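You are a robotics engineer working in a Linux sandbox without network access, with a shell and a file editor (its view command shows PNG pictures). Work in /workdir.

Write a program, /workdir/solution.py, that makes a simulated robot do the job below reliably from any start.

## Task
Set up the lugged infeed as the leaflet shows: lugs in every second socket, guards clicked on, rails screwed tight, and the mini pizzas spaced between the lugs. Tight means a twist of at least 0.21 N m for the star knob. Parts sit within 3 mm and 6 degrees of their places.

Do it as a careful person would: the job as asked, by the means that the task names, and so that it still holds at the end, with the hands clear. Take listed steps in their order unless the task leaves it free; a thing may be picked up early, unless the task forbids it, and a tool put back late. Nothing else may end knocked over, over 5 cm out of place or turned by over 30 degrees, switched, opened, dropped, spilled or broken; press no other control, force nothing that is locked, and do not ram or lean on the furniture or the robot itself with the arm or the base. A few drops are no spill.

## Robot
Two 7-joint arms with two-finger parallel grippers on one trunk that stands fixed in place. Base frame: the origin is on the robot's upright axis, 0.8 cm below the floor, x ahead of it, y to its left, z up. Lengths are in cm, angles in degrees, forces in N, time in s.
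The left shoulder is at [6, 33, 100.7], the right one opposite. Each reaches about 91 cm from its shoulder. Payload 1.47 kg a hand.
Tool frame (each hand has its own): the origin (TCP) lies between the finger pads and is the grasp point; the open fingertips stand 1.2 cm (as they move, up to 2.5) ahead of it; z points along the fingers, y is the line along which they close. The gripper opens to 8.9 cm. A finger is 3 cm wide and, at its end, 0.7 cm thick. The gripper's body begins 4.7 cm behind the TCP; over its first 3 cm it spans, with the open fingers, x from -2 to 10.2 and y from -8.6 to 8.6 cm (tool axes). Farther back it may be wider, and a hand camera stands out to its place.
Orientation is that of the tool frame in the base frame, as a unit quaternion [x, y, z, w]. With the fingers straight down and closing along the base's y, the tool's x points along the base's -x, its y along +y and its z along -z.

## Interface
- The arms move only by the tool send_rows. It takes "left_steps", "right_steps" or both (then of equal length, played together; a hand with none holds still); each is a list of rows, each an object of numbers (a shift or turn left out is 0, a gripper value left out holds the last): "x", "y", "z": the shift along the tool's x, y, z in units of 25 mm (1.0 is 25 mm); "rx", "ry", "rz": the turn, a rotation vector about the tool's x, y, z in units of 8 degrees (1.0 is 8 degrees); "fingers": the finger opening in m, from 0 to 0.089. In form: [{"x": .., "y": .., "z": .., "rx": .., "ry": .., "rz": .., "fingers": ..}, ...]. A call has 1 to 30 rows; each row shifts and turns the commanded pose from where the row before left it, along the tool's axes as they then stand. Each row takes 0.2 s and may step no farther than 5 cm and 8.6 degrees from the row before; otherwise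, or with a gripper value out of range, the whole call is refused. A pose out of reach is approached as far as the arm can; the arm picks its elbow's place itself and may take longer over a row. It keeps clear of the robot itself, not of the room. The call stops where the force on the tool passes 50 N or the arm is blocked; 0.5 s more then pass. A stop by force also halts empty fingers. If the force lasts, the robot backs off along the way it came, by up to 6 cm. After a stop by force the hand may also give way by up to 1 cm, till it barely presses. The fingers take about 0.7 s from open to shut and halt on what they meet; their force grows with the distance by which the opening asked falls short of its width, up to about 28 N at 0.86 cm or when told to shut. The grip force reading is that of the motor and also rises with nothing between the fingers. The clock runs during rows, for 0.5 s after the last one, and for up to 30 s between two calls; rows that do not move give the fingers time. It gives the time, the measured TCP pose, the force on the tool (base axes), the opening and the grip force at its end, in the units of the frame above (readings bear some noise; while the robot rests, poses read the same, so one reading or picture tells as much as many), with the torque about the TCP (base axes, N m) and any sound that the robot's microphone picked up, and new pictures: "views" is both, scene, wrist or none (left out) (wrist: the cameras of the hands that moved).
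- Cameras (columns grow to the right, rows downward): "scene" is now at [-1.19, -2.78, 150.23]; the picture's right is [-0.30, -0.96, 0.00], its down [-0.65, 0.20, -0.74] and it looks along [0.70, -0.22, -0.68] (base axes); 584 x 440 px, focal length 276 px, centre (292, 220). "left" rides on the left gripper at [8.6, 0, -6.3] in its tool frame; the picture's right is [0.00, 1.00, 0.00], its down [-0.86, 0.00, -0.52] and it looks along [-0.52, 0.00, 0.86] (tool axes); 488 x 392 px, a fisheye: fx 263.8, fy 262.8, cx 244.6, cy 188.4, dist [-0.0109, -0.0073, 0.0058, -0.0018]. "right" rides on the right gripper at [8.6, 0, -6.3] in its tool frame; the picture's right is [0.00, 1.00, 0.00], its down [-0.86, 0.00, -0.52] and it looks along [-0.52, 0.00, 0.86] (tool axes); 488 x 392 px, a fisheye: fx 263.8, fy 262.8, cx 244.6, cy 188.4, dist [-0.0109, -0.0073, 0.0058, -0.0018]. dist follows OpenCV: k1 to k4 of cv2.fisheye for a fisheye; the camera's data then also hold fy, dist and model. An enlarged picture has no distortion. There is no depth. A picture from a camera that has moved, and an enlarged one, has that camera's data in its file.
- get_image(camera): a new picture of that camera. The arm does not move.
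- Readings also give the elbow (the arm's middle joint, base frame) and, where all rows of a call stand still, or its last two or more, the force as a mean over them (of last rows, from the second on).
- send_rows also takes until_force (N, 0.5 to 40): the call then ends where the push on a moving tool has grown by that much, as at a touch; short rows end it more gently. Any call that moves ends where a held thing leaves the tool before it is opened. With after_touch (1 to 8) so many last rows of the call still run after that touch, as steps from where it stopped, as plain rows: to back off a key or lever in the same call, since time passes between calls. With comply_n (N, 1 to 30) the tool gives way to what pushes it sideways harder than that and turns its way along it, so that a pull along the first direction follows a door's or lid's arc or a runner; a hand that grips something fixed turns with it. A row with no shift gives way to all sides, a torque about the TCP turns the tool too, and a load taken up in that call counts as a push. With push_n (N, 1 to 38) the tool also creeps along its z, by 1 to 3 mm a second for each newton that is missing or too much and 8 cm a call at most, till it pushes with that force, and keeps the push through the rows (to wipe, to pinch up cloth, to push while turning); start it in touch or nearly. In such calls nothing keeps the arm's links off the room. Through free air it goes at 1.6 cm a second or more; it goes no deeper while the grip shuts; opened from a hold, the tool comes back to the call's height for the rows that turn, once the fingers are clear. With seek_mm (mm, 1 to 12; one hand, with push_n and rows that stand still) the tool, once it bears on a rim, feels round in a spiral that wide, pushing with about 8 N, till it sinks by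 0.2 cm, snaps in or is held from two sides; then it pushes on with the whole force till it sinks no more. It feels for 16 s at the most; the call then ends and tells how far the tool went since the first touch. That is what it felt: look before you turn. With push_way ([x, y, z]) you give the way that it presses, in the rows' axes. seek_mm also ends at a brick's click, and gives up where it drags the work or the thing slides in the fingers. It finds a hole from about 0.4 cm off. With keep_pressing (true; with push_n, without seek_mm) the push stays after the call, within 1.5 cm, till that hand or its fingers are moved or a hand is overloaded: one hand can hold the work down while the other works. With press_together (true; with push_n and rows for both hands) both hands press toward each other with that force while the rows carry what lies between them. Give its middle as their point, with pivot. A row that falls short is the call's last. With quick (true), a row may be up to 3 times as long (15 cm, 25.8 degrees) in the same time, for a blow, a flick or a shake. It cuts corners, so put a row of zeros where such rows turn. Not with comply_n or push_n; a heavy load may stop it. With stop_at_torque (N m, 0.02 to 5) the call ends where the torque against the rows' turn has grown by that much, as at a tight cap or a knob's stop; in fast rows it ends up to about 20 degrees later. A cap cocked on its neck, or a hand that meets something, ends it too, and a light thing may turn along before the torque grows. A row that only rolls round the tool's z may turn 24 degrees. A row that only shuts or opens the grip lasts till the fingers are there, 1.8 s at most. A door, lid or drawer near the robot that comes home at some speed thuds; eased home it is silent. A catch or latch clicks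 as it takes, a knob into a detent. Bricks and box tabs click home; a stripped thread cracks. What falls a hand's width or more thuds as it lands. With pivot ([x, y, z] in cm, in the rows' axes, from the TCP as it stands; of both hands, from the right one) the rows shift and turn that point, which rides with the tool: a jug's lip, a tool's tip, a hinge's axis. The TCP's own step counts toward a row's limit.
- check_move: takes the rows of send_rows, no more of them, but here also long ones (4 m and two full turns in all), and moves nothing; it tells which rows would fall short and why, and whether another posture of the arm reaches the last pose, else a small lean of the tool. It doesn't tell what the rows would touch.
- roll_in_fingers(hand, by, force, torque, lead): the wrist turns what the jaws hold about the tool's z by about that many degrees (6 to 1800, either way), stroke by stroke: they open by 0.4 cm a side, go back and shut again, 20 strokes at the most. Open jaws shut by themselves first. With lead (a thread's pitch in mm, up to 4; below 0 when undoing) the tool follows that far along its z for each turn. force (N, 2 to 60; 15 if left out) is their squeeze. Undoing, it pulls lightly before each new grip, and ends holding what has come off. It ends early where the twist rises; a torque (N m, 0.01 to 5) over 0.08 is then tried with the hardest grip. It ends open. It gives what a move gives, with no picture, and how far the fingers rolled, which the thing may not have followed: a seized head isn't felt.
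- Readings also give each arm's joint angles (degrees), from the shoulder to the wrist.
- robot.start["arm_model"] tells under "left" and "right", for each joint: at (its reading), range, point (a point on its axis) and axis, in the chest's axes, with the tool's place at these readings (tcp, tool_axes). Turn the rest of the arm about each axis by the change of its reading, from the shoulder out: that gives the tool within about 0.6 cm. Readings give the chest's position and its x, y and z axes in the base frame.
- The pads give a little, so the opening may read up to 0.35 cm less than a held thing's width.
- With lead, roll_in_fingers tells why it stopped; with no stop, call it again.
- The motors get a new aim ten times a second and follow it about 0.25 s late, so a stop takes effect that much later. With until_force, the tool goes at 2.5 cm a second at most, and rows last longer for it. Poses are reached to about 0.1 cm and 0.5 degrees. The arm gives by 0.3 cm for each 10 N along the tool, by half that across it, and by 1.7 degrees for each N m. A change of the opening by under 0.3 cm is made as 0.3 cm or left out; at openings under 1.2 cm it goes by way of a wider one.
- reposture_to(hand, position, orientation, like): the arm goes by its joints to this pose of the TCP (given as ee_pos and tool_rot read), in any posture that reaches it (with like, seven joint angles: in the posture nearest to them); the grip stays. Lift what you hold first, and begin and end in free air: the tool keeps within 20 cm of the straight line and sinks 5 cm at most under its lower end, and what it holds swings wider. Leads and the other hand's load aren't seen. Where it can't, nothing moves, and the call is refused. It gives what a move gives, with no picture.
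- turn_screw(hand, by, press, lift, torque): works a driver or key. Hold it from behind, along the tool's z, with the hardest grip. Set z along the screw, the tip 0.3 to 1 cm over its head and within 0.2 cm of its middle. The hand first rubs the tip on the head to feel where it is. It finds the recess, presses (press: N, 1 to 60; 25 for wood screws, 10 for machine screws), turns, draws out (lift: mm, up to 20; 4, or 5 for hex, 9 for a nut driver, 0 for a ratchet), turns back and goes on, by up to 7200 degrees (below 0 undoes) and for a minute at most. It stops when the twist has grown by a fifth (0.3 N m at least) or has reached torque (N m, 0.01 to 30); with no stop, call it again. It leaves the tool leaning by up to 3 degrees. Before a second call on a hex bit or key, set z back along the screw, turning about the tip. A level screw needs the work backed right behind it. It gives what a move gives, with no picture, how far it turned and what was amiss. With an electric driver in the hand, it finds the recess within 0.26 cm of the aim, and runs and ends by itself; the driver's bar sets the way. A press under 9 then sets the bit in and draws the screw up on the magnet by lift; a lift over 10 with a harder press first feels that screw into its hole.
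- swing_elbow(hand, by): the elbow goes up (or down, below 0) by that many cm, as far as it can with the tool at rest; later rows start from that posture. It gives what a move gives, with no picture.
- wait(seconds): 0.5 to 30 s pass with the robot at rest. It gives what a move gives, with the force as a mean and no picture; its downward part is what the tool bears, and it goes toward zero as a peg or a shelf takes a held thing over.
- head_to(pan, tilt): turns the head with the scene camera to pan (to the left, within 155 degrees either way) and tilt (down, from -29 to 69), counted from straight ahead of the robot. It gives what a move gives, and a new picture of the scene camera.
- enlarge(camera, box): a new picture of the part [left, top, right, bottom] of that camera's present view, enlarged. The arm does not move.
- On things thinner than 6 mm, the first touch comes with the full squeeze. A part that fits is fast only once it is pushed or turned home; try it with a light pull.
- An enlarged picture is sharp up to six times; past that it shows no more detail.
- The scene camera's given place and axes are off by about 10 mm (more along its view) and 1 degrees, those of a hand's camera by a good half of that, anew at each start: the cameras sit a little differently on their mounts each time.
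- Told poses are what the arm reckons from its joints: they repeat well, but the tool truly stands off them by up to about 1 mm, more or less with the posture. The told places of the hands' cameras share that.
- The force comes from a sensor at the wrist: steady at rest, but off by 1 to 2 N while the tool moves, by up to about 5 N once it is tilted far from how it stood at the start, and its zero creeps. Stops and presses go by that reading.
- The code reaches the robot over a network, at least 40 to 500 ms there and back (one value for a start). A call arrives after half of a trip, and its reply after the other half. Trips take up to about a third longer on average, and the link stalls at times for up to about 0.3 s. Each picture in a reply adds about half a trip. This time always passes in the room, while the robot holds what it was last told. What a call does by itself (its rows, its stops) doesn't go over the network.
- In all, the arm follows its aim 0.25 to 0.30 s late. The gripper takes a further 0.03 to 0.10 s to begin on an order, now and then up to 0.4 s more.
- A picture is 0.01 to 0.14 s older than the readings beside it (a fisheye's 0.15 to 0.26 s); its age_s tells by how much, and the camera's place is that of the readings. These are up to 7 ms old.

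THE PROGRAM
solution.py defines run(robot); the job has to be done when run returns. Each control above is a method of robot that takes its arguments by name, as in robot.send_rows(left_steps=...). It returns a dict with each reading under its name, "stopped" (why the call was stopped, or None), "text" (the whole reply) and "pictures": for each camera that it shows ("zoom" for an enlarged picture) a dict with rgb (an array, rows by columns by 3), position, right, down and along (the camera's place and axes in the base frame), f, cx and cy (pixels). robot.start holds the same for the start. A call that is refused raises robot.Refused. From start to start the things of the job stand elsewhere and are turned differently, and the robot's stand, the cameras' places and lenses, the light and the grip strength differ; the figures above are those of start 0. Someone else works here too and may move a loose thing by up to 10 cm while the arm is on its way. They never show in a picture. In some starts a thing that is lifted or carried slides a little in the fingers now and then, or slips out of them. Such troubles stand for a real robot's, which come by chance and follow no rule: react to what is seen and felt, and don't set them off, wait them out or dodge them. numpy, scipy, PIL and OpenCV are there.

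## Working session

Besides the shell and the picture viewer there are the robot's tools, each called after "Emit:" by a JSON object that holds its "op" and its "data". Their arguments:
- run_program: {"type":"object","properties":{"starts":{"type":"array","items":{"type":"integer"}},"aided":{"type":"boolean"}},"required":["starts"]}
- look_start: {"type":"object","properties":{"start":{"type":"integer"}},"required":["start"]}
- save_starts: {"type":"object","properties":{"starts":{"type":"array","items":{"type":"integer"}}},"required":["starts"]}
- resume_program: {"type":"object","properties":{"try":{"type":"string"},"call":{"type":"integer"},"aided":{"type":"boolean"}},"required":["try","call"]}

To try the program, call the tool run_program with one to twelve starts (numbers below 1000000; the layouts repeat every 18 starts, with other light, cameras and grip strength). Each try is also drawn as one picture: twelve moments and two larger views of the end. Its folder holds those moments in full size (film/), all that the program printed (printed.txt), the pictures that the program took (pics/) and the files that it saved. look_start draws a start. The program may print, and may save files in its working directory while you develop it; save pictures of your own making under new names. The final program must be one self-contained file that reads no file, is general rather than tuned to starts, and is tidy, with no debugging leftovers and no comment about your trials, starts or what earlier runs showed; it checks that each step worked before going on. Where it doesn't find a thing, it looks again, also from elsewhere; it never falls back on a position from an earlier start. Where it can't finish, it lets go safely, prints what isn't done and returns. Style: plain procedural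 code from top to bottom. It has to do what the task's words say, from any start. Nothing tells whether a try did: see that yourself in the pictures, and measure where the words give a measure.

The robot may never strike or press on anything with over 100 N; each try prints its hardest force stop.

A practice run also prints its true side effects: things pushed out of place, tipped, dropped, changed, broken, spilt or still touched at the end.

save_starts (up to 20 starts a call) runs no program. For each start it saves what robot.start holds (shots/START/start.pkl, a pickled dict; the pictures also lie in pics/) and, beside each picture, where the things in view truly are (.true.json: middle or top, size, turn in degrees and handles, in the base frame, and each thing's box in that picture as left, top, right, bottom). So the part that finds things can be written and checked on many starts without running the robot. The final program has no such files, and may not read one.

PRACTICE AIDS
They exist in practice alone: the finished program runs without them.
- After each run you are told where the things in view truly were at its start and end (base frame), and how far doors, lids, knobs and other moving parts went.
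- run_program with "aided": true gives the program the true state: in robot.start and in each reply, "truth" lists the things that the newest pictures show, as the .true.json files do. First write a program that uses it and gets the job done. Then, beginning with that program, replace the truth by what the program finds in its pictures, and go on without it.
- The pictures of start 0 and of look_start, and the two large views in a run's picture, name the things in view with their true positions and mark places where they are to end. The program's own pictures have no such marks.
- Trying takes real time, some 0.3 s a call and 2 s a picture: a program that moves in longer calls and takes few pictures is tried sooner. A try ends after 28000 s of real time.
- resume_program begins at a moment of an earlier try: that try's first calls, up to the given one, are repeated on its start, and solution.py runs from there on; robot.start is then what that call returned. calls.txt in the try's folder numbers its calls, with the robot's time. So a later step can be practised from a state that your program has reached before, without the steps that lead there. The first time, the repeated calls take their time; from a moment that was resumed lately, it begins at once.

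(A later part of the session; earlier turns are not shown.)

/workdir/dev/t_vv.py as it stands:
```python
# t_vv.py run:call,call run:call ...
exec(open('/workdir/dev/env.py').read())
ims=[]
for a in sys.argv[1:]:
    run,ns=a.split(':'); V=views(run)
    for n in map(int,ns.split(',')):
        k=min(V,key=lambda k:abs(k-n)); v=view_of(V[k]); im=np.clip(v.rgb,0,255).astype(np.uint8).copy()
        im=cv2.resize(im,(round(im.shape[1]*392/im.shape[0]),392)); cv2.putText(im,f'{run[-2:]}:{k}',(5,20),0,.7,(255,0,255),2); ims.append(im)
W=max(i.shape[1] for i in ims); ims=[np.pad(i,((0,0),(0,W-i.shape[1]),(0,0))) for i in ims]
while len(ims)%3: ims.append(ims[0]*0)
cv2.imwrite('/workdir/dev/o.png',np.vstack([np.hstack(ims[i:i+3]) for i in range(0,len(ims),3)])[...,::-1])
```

```bash
cd /workdir && dev/L 029_start53 1596 1606 200 | tail -8 | cut -c1-170; grep -h "close_on . *\w* 4.65" runs/029*/log.txt | grep -o "w[0-9.]* g[0-9.]*" | tr '\n' ','; grep -h "close_on \w* 4.65" runs/029*/log.txt | grep -o "w[0-9.]* g[0-9.]*" | tr '\n' ','; python3 dev/t_vv.py 029_start49:358,418,435 029_start53:518,524,529
```

```text
1598 3011 now pizza(42.33,6.06,-3.90 y-0.0 t0.0)
1598 3011 true [42.36 6.02 -3.11] 197.2 0
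1602 3018 close_on right 4.65 4.65 -> None at(42.26,6.11,-1.30 y75.0 t179.6) F[ 0.21 -0.08 3. ] T[-0.15 0.05 0.01] w4.32 g18.3 J[-64 20 0 125 0 35 -8]
1602 3018 pick -> (-0.04,0.00,2.60 y75.0 t179.6) 
1602 3018 > put . right pizza(42.33,6.06,-3.90 y-0.0 t0.0) (-0.04,0.00,2.60 y75.0 t179.6) leg[right c24 grasp(0.00,0.00,2.50 y75.0 t180.0) end(-20.00,0.00,0.30 y15.0 t0.0
1603 3020 STOP stopped in row 5 (right hand): the held thing left the tool; the commanded pose is now the measured one
1604 3021 PRINT Trying again, since the part is not in the fingers.
1606 3024 let_go right 5.79 -> None at(42.32,6.03,4.62 y75.0 t179.6) F[ 0.75 0.95 -0.6 ] T[-0.16 0.12 0.02] w5.79 g0.1 J[-64 12 -1 124 0 44 -8]
w4.79 g2.8,w4.75 g2.9,w4.75 g3.4,w4.72 g3.0,w4.75 g3.5,w4.75 g3.7,w4.73 g3.5,w4.75 g7.9,w4.73 g3.0,w4.73 g3.2,w4.77 g3.0,w4.77 g3.6,w4.71 g3.0,w4.71 g2.3,w4.77 g3.8,w4.76 g3.2,w4.76 g2.8,w4.76 g3.6,w4.76 g3.9,w4.73 g3.3,w4.81 g2.4,w4.73 g2.5,w4.32 g18.3,w4.68 g2.9,w4.65 g2.2,w4.71 g3.1,w4.71 g2.7,w4.65 g2.0,w4.72 g3.2,w4.68 g2.3,w4.68 g5.3,w4.72 g3.2,w4.76 g3.7,w4.72 g3.3,w4.72 g3.3,w4.72 g3.3,w4.65 g3.1,w4.75 g3.1,w4.72 g3.5,w4.75 g4.0,w4.75 g4.2,w4.79 g2.8,w4.75 g2.9,w4.75 g3.4,w4.72 g3.0,w4.75 g3.5,w4.75 g3.7,w4.73 g3.5,w4.75 g7.9,w4.73 g3.0,w4.73 g3.2,w4.77 g3.0,w4.77 g3.6,w4.71 g3.0,w4.71 g2.3,w4.77 g3.8,w4.76 g3.2,w4.76 g2.8,w4.76 g3.6,w4.76 g3.9,w4.73 g3.3,w4.81 g2.4,w4.73 g2.5,w4.32 g18.3,w4.68 g2.9,w4.65 g2.2,w4.71 g3.1,w4.71 g2.7,w4.65 g2.0,w4.72 g3.2,w4.68 g2.3,w4.68 g5.3,w4.72 g3.2,w4.76 g3.7,w4.72 g3.3,w4.72 g3.3,w4.72 g3.3,w4.65 g3.1,w4.75 g3.1,w4.72 g3.5,w4.75 g4.0,w4.75 g4.2,
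```

View /workdir/dev/o.png

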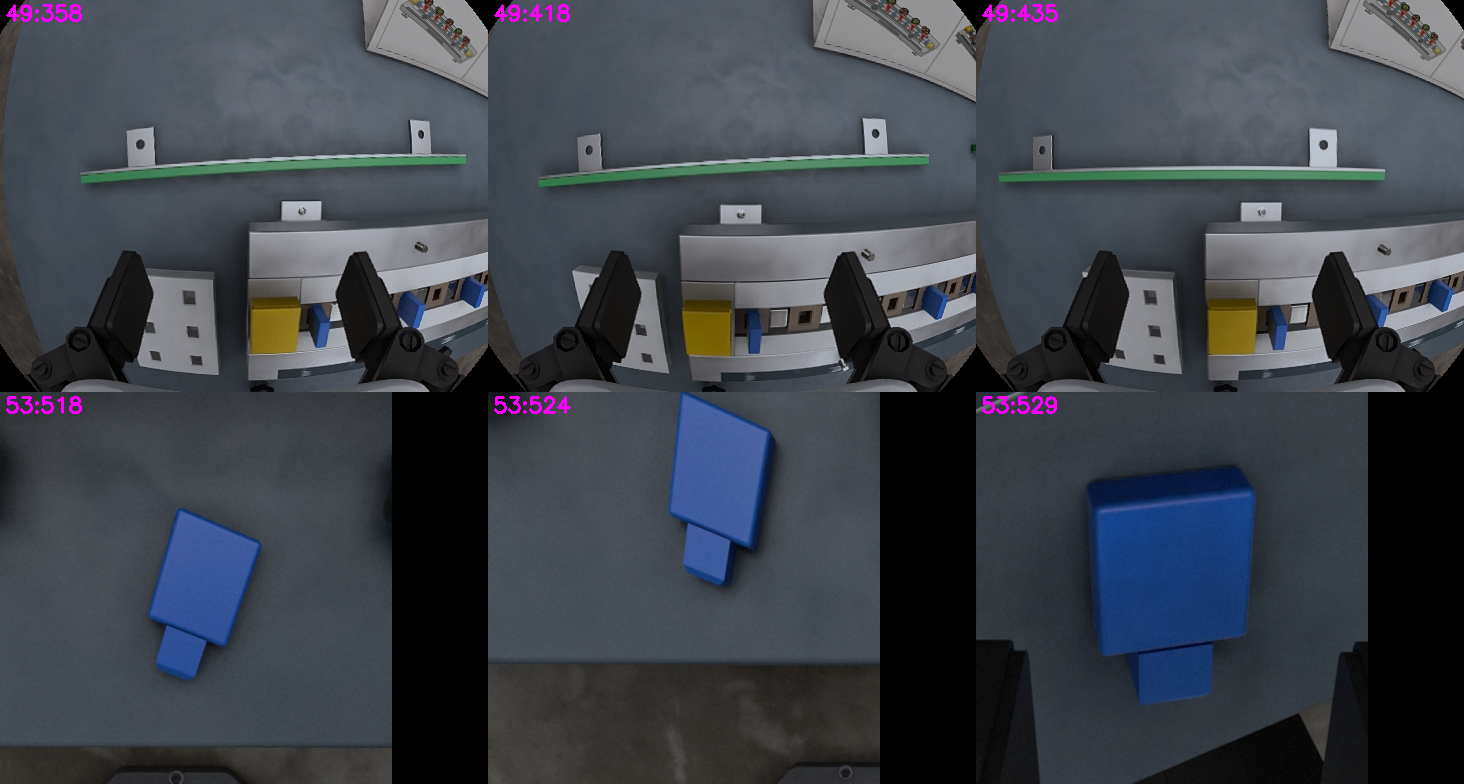

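```bash
cd /workdir; wc -l src/*.py; cat src/a_base.py src/b_views.py
```

```text
  337 src/a_base.py
  158 src/b_views.py
  147 src/c_bed.py
  376 src/d_parts.py
  209 src/e_plan.py
  313 src/f_handle.py
  138 src/g_rails.py
   92 src/x_run.py
 1770 total
"""Sets up the lugged infeed: lugs, guards, rails with their star knobs, then the pizzas.

Lengths are in cm, angles in degrees, poses are 4 x 4 matrices in the base frame.
The bed frame lies on top of the middle socket: x along the chain, y away from the robot.
A part's frame lies in the middle of its foot, with z up when it stands as it is fitted.
"""
import re
from contextlib import suppress
from functools import cache
from itertools import product
from types import SimpleNamespace

import cv2
import numpy as np
from numpy.linalg import inv, norm
from scipy import ndimage
from scipy.optimize import least_squares
from scipy.spatial import Delaunay
from scipy.spatial.transform import Rotation

# The infeed, in the bed frame.
WORK_HEIGHT = 80.0
TABLE_COLOUR = np.array([92.0, 101.0, 110.0])
TABLE_Z, TABLE_EDGE, FRONT_Y = -4.7, -21.0, -14.0
DECK_Z = 0.3
LUG_SEAT = -1.4
BED_HALF = (31.1, 8.45)
SOCKET_XS = np.arange(-25.0, 26.0, 5.0)
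BLOCK_X = 28.9
STUD_X, STUD_Y, STUD_TOP = 15.0, 6.55, 1.6
RAIL_Y = 3.75
HOVER, CARRY_HEIGHT, SWING_HEIGHT = 4.0, 4.8, 9.5
KNOB_SEAT, KNOB_TRAVEL, THREAD_PITCH = 0.72, 0.75, 0.125
SNUG, TIGHT = 0.24, 0.36
TRAY_Z, BOARD_Z = TABLE_Z + 2.0, TABLE_Z + 0.8
PIZZA_GRIP = 4.65

# The robot.
SHOULDERS = {"left": (6.0, 33.0, 100.7), "right": (6.0, -33.0, 100.7)}
UPPER_ARM, FOREARM, WRIST_BACK, WRIST_SIDE = 29.77, 35.12, 24.7, 7.6
MAX_STRETCH = 64.0
FULL_OPENING = 8.9
UP = np.array([0.0, 0.0, 1.0])


class Mishap(Exception):
    """One attempt went wrong; another may work."""


class Unfinished(Exception):
    """A step of the job could not be done."""


# ---------------------------------------------------------------- poses

def wrap(angle, period=360.0):
    return (angle + period / 2) % period - period / 2


def frame(position=(0, 0, 0), turn=(0, 0, 0)):
    """The pose at a position, turned by a rotation vector."""
    pose = np.eye(4)
    pose[:3, :3] = cv2.Rodrigues(np.radians(np.array(turn, float)))[0]
    pose[:3, 3] = position
    return pose


def upright(position, yaw=0.0):
    return frame(position, (0, 0, yaw))


def shifted(pose, shift):
    return frame(shift) @ pose


def raised(pose, height):
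    return shifted(pose, height * UP)


def turned(pose, turn, about):
    """The pose turned by a rotation vector (base axes) about a point."""
    return frame(about, turn) @ frame(-np.asarray(about)) @ pose


def apply(pose, points):
    return np.asarray(points, float) @ pose[:3, :3].T + pose[:3, 3]


def turn_of(pose):
    return Rotation.from_matrix(pose[:3, :3]).as_rotvec(degrees=True)


def bearing(vector):
    return np.degrees(np.arctan2(vector[1], vector[0]))


def yaw_of(pose):
    return bearing(pose[:3, 0])


def tilt_of(pose):
    return np.degrees(np.arccos(np.clip(pose[2, 2], -1, 1)))


def lean(tilt, toward):
    """The rotation vector that swings hanging fingers out toward a bearing."""
    return tilt * np.array([np.sin(np.radians(toward)), -np.cos(np.radians(toward)), 0.0])


def tool_pose(position, heading, swing=(0, 0, 0)):
    """Fingers down, with the camera side toward the heading, then swung."""
    return frame(position, swing) @ upright((0, 0, 0), heading) @ np.diag([1.0, -1.0, -1.0, 1.0])


def heading_and_swing(pose):
    axis = np.cross(-UP, pose[:3, 2])
    swing = axis / max(norm(axis), 1e-9) * np.degrees(np.arctan2(norm(axis), -pose[2, 2]))
    return yaw_of(frame(turn=-swing) @ pose), swing


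def box(x, y, z):
    """The corners of a box; a single number is a half width."""
    return np.array(list(product(*[(-s, s) if np.isscalar(s) else s for s in (x, y, z)])), float)


# ---------------------------------------------------------------- moving an arm

def make_arm(robot, name):
    arm = SimpleNamespace(robot=robot, name=name, shoulder=np.array(SHOULDERS[name]),
                          lens=robot.start["pictures"][name], mount=np.eye(4), parked=False)
    arm.gain = np.ones(3)
    arm.side = 1 if name == "right" else -1
    arm.sounds, arm.width = "", None
    take_readings(arm, robot.start)
    arm.aim = arm.pose
    arm.camera = inv(arm.pose) @ told_pose(arm.lens)
    return arm


def take_readings(arm, reply):
    turn = Rotation.from_quat(reply[arm.name + "_tool_rot"]).as_rotvec(degrees=True)
    arm.pose = frame(reply[arm.name + "_ee_pos"], turn)
    arm.force = np.array(reply[arm.name + "_wrist_force"])
    arm.torque = np.array(reply[arm.name + "_torque"])
    arm.opening = reply[arm.name + "_opening"]
    arm.squeeze = reply[arm.name + "_grip_force"]
    arm.joints = reply[arm.name + "_joint angles"]
    arm.stopped = reply["stopped"]
    arm.sounds += "".join(row for row in reply["text"].splitlines() if row.startswith("heard"))


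def tip_ahead(opening):
    """How far the fingertips stand ahead of the TCP."""
    return np.sqrt(5.5 ** 2 - (opening / 2 - 0.9) ** 2) - 3.0


def outward(arm, point):
    return bearing(point - arm.shoulder)


def stretch(arm, pose):
    """The least distance from shoulder to wrist with the tool at this pose."""
    to_wrist = apply(pose, (0, 0, -WRIST_BACK)) - arm.shoulder
    along = to_wrist @ pose[:3, 2]
    return np.hypot(along, norm(to_wrist - along * pose[:3, 2]) - WRIST_SIDE)


def reaches(arm, *poses):
    return all(stretch(arm, pose) <= MAX_STRETCH for pose in poses)


def within_reach(arm, pose):
    """The pose, leant outward as little as the arm needs to get there."""
    position = pose[:3, 3]
    options = [turned(pose, lean(tilt, outward(arm, position)), position) for tilt in range(60)]
    return min(options, key=lambda option: max(stretch(arm, option), MAX_STRETCH + 0.1))


def fingertips_on(arm, point, opening):
    """The most upright pose of the tool that has the lowest edges of the pads on a point."""
    tool = within_reach(arm, tool_pose(point + HOVER * UP, outward(arm, point)))
    corners = apply(tool, np.concatenate(gripper_solids(opening)[:2]))
    return shifted(tool, point - corners[corners[:, 2] < corners[:, 2].min() + 0.03].mean(0))


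def line(start, end, step=3.5, spin=None):
    """Poses in steps of a row from one pose to another; spin is the change of heading."""
    (heading, swing), (last_heading, last_swing) = heading_and_swing(start), heading_and_swing(end)
    spin = wrap(last_heading - heading) if spin is None else spin
    way = end[:3, 3] - start[:3, 3]
    turn_step = 8.3 if norm([way, swing, last_swing]) > 1e-6 else 23.9
    turn = abs(spin) + norm(last_swing - swing)
    count = int(np.ceil(max(1, norm(way) / step, turn / turn_step)))
    return [tool_pose(start[:3, 3] + t * way, heading + t * spin, swing + t * (last_swing - swing))
            for t in np.arange(1, count + 1) / count]


def holds(arm):
    """Whether the part that the hand took is still between its fingers."""
    return arm.width is not None and abs(arm.opening - arm.width) < 0.7 and arm.squeeze > 0.8


def check_hold(arm):
    if arm.width is not None and not holds(arm):
        raise Mishap("the part is not in the fingers")


def send(arm, poses, opening=None, **options):
    """Drives the tool through the poses, a row each. False if the arm was stopped."""
    path = [arm.aim] + poses[:30]
    steps = [inv(a) @ b for a, b in zip(path, path[1:])]
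    rows = [dict(zip(("x", "y", "z", "rx", "ry", "rz"),
                     np.r_[step[:3, 3] / 2.5, turn_of(step) / 8].round(6).tolist()))
            for step in steps]
    if opening is not None:
        rows[0]["fingers"] = round(float(np.clip(opening, 0, FULL_OPENING)) / 100, 5)
    take_readings(arm, arm.robot.send_rows(**{arm.name + "_steps": rows}, **options))
    arm.parked = False
    arm.aim = arm.pose if arm.stopped or "push_n" in options else path[-1]
    rest = poses[30:]
    if "left the tool" in (arm.stopped or ""):
        # A light grip that settles is also reported as a loss, so the fingers are asked again.
        row = int((re.findall(r"row (\d+)", arm.stopped) or [len(rows)])[0])
        take_readings(arm, arm.robot.wait(seconds=0.5))
        rest = line(arm.aim, poses[row - 1], 0.4) + poses[row:]
    check_hold(arm)
    return not arm.stopped and (not rest or send(arm, rest, **options))


def move(arm, pose, step=3.5, **options):
    return send(arm, line(arm.aim, pose, step), **options)


def grip(arm, opening):
    send(arm, [arm.aim], opening)


def is_at(arm, pose, distance=0.14, angle=0.7):
    miss = inv(pose) @ arm.pose
    return norm(miss[:3, 3]) < distance and norm(turn_of(miss)) < angle


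def settle(arm, pose):
    """Moves to a pose in free air, and makes up for what the arm stays off it."""
    for _ in range(3):
        if not move(arm, pose):
            raise Mishap(arm.stopped)
        if is_at(arm, pose):
            return
        arm.aim = arm.pose
    if not is_at(arm, pose, 0.4, 1.5):
        raise Mishap("the arm did not get there")


def posture(arm, pose):
    """Rough joint angles for a pose, with the elbow straight above the line to the wrist."""
    wrist = apply(pose, (0, 0, -WRIST_BACK)) - arm.shoulder
    fingers = pose[:3, 2] @ upright((0, 0, 0), bearing(wrist))[:3, :3]
    tilt = np.arctan2(fingers[0], -fingers[2])
    up, out = wrist[2] - WRIST_SIDE * np.sin(tilt), norm(wrist[:2]) - WRIST_SIDE * np.cos(tilt)
    span = np.clip(np.hypot(up, out), 10, MAX_STRETCH)
    upper, fore = (np.degrees(np.arccos((a ** 2 + span ** 2 - b ** 2) / (2 * a * span)))
                   for a, b in ((UPPER_ARM, FOREARM), (FOREARM, UPPER_ARM)))
    shoulder, elbow = bearing((up, out)) - upper - 10.2, upper + fore + 23.0
    roll = np.clip(wrap(bearing(wrist) - heading_and_swing(pose)[0]), -170, 170)
    return np.array([arm.side * bearing(wrist), shoulder, 0, elbow, 0,
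                     180 - np.degrees(tilt) - shoulder - elbow, arm.side * roll])


def swing_to(arm, pose):
    """Goes to a pose by the joints, which also brings the elbow back up."""
    take_readings(arm, arm.robot.reposture_to(
        hand=arm.name, position=pose[:3, 3].tolist(), like=posture(arm, pose).tolist(),
        orientation=Rotation.from_matrix(pose[:3, :3]).as_quat().tolist()))
    arm.parked = False
    arm.aim = pose if is_at(arm, pose) else arm.pose
    if arm.stopped:
        raise Mishap(arm.stopped)


def wrist_spin(arm, pose):
    """The change of heading toward a pose that keeps the last joint inside its range."""
    ways = [outward(arm, end[:3, 3]) for end in (arm.aim, pose)]
    rolls = [wrap(heading_and_swing(end)[0] - way) for end, way in zip((arm.aim, pose), ways)]
    spin = rolls[1] - rolls[0] + wrap(ways[1] - ways[0])
    return wrap(spin) if abs(wrap(spin)) < 20 else spin


def lifted(arm, pose, height):
    """The pose raised until all of the gripper is this high over the sockets."""
    lowest = apply(pose, np.concatenate(gripper_solids(3.0)))[:, 2].min()
    return raised(pose, max(0.0, arm.bed[2, 3] + height - lowest))


def follow(arm, corners):
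    """Goes along the corners of a way; an arm that gets out of shape is set right higher up."""
    way = [arm.aim] + [within_reach(arm, corner) for corner in corners]
    if not send(arm, [row for a, b in zip(way, way[1:]) for row in line(a, b)]):
        raise Mishap(arm.stopped)
    if abs(arm.joints[2]) > 50 or not is_at(arm, arm.aim, 1, 3):
        swing_over(arm, way[-1])
    settle(arm, way[-1])


def swing_over(arm, pose):
    """Lifts the hand well clear of the work, and swings it to the same height over a pose."""
    move(arm, within_reach(arm, lifted(arm, arm.aim, SWING_HEIGHT)))
    swing_to(arm, within_reach(arm, lifted(arm, pose, SWING_HEIGHT)))


def travel(arm, pose, height, step=3.0):
    """Goes straight up, across at a height and down to the pose."""
    start, end = lifted(arm, arm.aim, height), lifted(arm, pose, height)
    follow(arm, line(arm.aim, start, step) + line(start, end, step, wrist_spin(arm, pose)))
    if not is_at(arm, pose):
        settle(arm, pose)


def park(arm):
    """Puts an empty hand out of the way, beside the robot."""
    if not arm.parked:
        heading = outward(arm, arm.bed[:3, 3]) - 80 * arm.side
        swing_over(arm, tool_pose(apply(upright(arm.shoulder, heading), (48, 0, 0)), heading))
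        arm.parked = True


def go(arm, pose, opening):
    """Brings an empty hand to a pose above the work."""
    park(arm.other)
    if not is_at(arm, pose, 15, 30):
        swing_over(arm, pose)
    elif not is_at(arm, pose, 1.5, 30):
        travel(arm, within_reach(arm, lifted(arm, pose, CARRY_HEIGHT)), CARRY_HEIGHT)
    if abs(arm.opening - opening) > 0.2:
        grip(arm, opening)
    if not is_at(arm, pose):
        settle(arm, pose)


# ---------------------------------------------------------------- pictures

def gripper_solids(opening):
    """The gripper's outline as convex pieces in the tool frame; the two pads come first."""
    half, tip = opening / 2, tip_ahead(opening)
    finger = [box(1.5, (half, half + 0.7), (tip - 3.5, tip)),
              box(1.6, (half + 0.3, half + 1.3), (tip - 4.0, tip - 1.1)),
              np.r_[box(1.8, (half, half + 1.4), (tip - 4.1,)),
                    box(1.8, (half, half + 3.5), (tip - 6.05,))],
              box(1.8, (half, 0.72 * half + 5.4), (tip - 7.5, tip - 6.3))]
    return ([piece * (1, side, 1) for piece in finger for side in (1, -1)]
            + [box((-2.5, 4.0), 4.9, (-6.0, -4.7)), box((4.0, 10.2), 2.5, (-6.0, -4.7)),
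               box(4.2, 4.2, (-16.0, -7.7))])


def project(view, points, precision=np.float32):
    """The pixels at which a view shows these points."""
    lens = view.lens
    x, y, z = np.moveaxis(apply(inv(view.pose), points), -1, 0)
    if lens.get("model") == "fisheye":
        radius = np.hypot(x, y) + 1e-9
        angle = np.minimum(np.arctan2(radius, z), 1.5)
        scale = angle * np.polyval([*lens["dist"][::-1], 1], angle ** 2) / radius
    else:
        scale = np.sign(lens["f"]) / np.maximum(z * np.sign(lens["f"]), 1e-3)
    return np.stack([lens["cx"] + lens["f"] * x * scale,
                     lens["cy"] + lens.get("fy", lens["f"]) * y * scale], -1).astype(precision)


def sample(image, pixels, outside=0):
    return cv2.remap(image.astype(np.float32), pixels[..., 0], pixels[..., 1], cv2.INTER_LINEAR,
                     borderValue=outside)


def silhouette(view, solids, pose, margin=0):
    """The pixels that convex pieces cover."""
    canvas = np.zeros(view.rgb.shape[:2], np.uint8)
    for solid in solids:
        hull = cv2.convexHull(project(view, apply(pose, solid)))
        cv2.fillConvexPoly(canvas, np.round(hull * 16).astype(np.int32), 1, shift=4)
    return cv2.dilate(canvas, disc(margin)) > 0


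def disc(radius):
    return cv2.getStructuringElement(cv2.MORPH_ELLIPSE, (2 * radius + 1, 2 * radius + 1))


def told_pose(picture):
    axes = np.column_stack([picture["right"], picture["down"], picture["along"]])
    return frame(picture["position"], Rotation.from_matrix(axes).as_rotvec(degrees=True))


def scene_view(picture):
    return SimpleNamespace(lens=picture, rgb=picture["rgb"], pose=told_pose(picture),
                           hidden=np.zeros(picture["rgb"].shape[:2], bool))


def hand_view(arm, picture):
    """A hand camera's picture with its true place, even colours and the gripper masked."""
    view = scene_view(picture)
    view.rgb = (picture["rgb"] * arm.gain).astype(np.float32)
    view.told = view.pose
    view.pose = view.told @ arm.mount
    view.tool = view.told @ inv(arm.camera)
    view.hidden = silhouette(view, gripper_solids(arm.opening)[:8], view.tool, 3)
    rows, columns = np.indices(view.hidden.shape)
    view.hidden |= rows > picture["cy"] + 0.6 * picture["f"]
    view.hidden |= np.hypot(rows - picture["cy"], columns - picture["cx"]) > picture["f"]
    return view


def look(arm):
    return hand_view(arm, arm.robot.get_image(camera=arm.name)["pictures"][arm.name])


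def look_closely(arm, points):
    """An enlarged view that just holds these points."""
    whole = SimpleNamespace(lens=arm.lens, pose=arm.pose @ arm.camera @ arm.mount)
    size = np.array(arm.lens["rgb"].shape[1::-1])
    pixels = np.clip(project(whole, points), 0, size)
    half = np.clip(np.ptp(pixels, axis=0).max() / 2, 45, 150)
    middle = np.clip((pixels.min(0) + pixels.max(0)) / 2, half, size - half)
    reply = arm.robot.enlarge(camera=arm.name, box=[int(v) for v in (*middle - half, *middle + half)])
    return hand_view(arm, reply["pictures"]["zoom"])


def plan_view(view, plane, half, scale):
    """The view redrawn square to a plane, around its origin, at so many pixels a cm."""
    xs, ys = (np.arange(-round(h * scale), round(h * scale) + 1) / scale for h in half)
    pixels = project(view, apply(plane, np.stack(np.meshgrid(xs, ys, 0.0), -1)[:, :, 0]))
    eye = apply(inv(plane), view.pose[:3, 3])
    lens = {"f": -eye[2] * scale, "cx": (eye[0] - xs[0]) * scale, "cy": (eye[1] - ys[0]) * scale}
    return SimpleNamespace(lens=lens, pose=plane @ frame(eye), rgb=sample(view.rgb, pixels),
                           hidden=sample(view.hidden, pixels, 1) > 0.01, scale=scale,
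                           corner=plane @ frame((xs[0], ys[0], 0)))


def point_at(plan, column, row):
    return apply(plan.corner, (column / plan.scale, row / plan.scale, 0))


def outline(plan, solids, pose):
    """Points of the solids (in their own frame) on their visible silhouette, with its normals."""
    points, normals = [], []
    for solid in solids:
        corners = solid[cv2.convexHull(project(plan, apply(pose, solid)), returnPoints=False)[:, 0]]
        corners = np.r_[corners, corners[:1]]
        sides = np.diff(project(plan, apply(pose, corners)), axis=0)
        run = np.r_[0, np.cumsum(norm(sides, axis=1))]
        steps = np.arange(0, run[-1], 0.12 * plan.scale)
        sides = sides[np.searchsorted(run, steps, "right") - 1]
        points.append(np.column_stack([np.interp(steps, run, axis) for axis in corners.T]))
        normals.append(sides[:, ::-1] * np.float32((1, -1)) / norm(sides, axis=1, keepdims=True))
    points, normals = np.concatenate(points), np.concatenate(normals)
    beyond = project(plan, apply(pose, points)) + 2 * normals
    free = sample(silhouette(plan, solids, pose) | plan.hidden, beyond[None], 1)[0] < 0.5
    return points[free], normals[free]


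def edges_near(plan, pixels, normals, reach):
    """How far along each normal the plan's field falls most steeply, in cm; NaN where it hardly does."""
    steps = np.arange(-round(reach * plan.scale) - 1, round(reach * plan.scale) + 2, dtype=np.float32)
    inner, outer = (sample(plan.field, pixels[:, None] + (steps[:, None] + side) * normals[:, None])
                    for side in (-0.08 * plan.scale, 0.08 * plan.scale))
    before, fall, after = ((inner - outer)[:, k:len(steps) - 2 + k] for k in range(3))
    merit = ((fall > before) & (fall >= after) & (fall > 1)) * np.abs(fall) ** 0.5
    best = np.arange(len(pixels)), (merit / (1 + (steps[1:-1] / steps[-1]) ** 2)).argmax(1)
    gaps = steps[1:-1] + (before - after) / np.minimum(2 * (before - 2 * fall + after), -1e-6)
    return np.where(merit[best] > 0, gaps[best] / plan.scale, np.nan)


def fit_outline(plans, solids, place, spreads, finest):
    """Finds the changes for which the solids at place(changes) lie on the edges of the plans' fields.

    Gives the share of the outline that does so, and the pose.
    """
    changes, spreads = np.zeros(len(spreads)), np.array(spreads, float)
    for reach in np.maximum((0.8, 0.5, 0.3, 0.2, 0.15), finest):
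        pose, traces = place(changes * spreads), []
        for plan in plans:
            points, normals = outline(plan, solids, pose)
            if len(points) < 6:
                return 0.0, pose
            pixels = project(plan, apply(pose, points))
            gaps = np.nan_to_num(edges_near(plan, pixels, normals, reach), nan=1e3)
            traces.append((plan, points, normals / plan.scale, pixels + gaps[:, None] * plan.scale * normals))

        def misfit(trial):
            moved = place(trial * spreads)
            misses = np.concatenate([((edges - project(plan, apply(moved, points), float)) * normals).sum(1)
                                     for plan, points, normals, edges in traces]) / (0.6 * reach)
            return np.r_[misses / np.hypot(1, misses), 0.5 * trial]

        result = least_squares(misfit, changes, method="lm", max_nfev=10 * len(changes) + 10)
        changes = result.x
    return np.mean(np.abs(result.fun[:-len(changes)]) < 0.75), place(changes * spreads)
```

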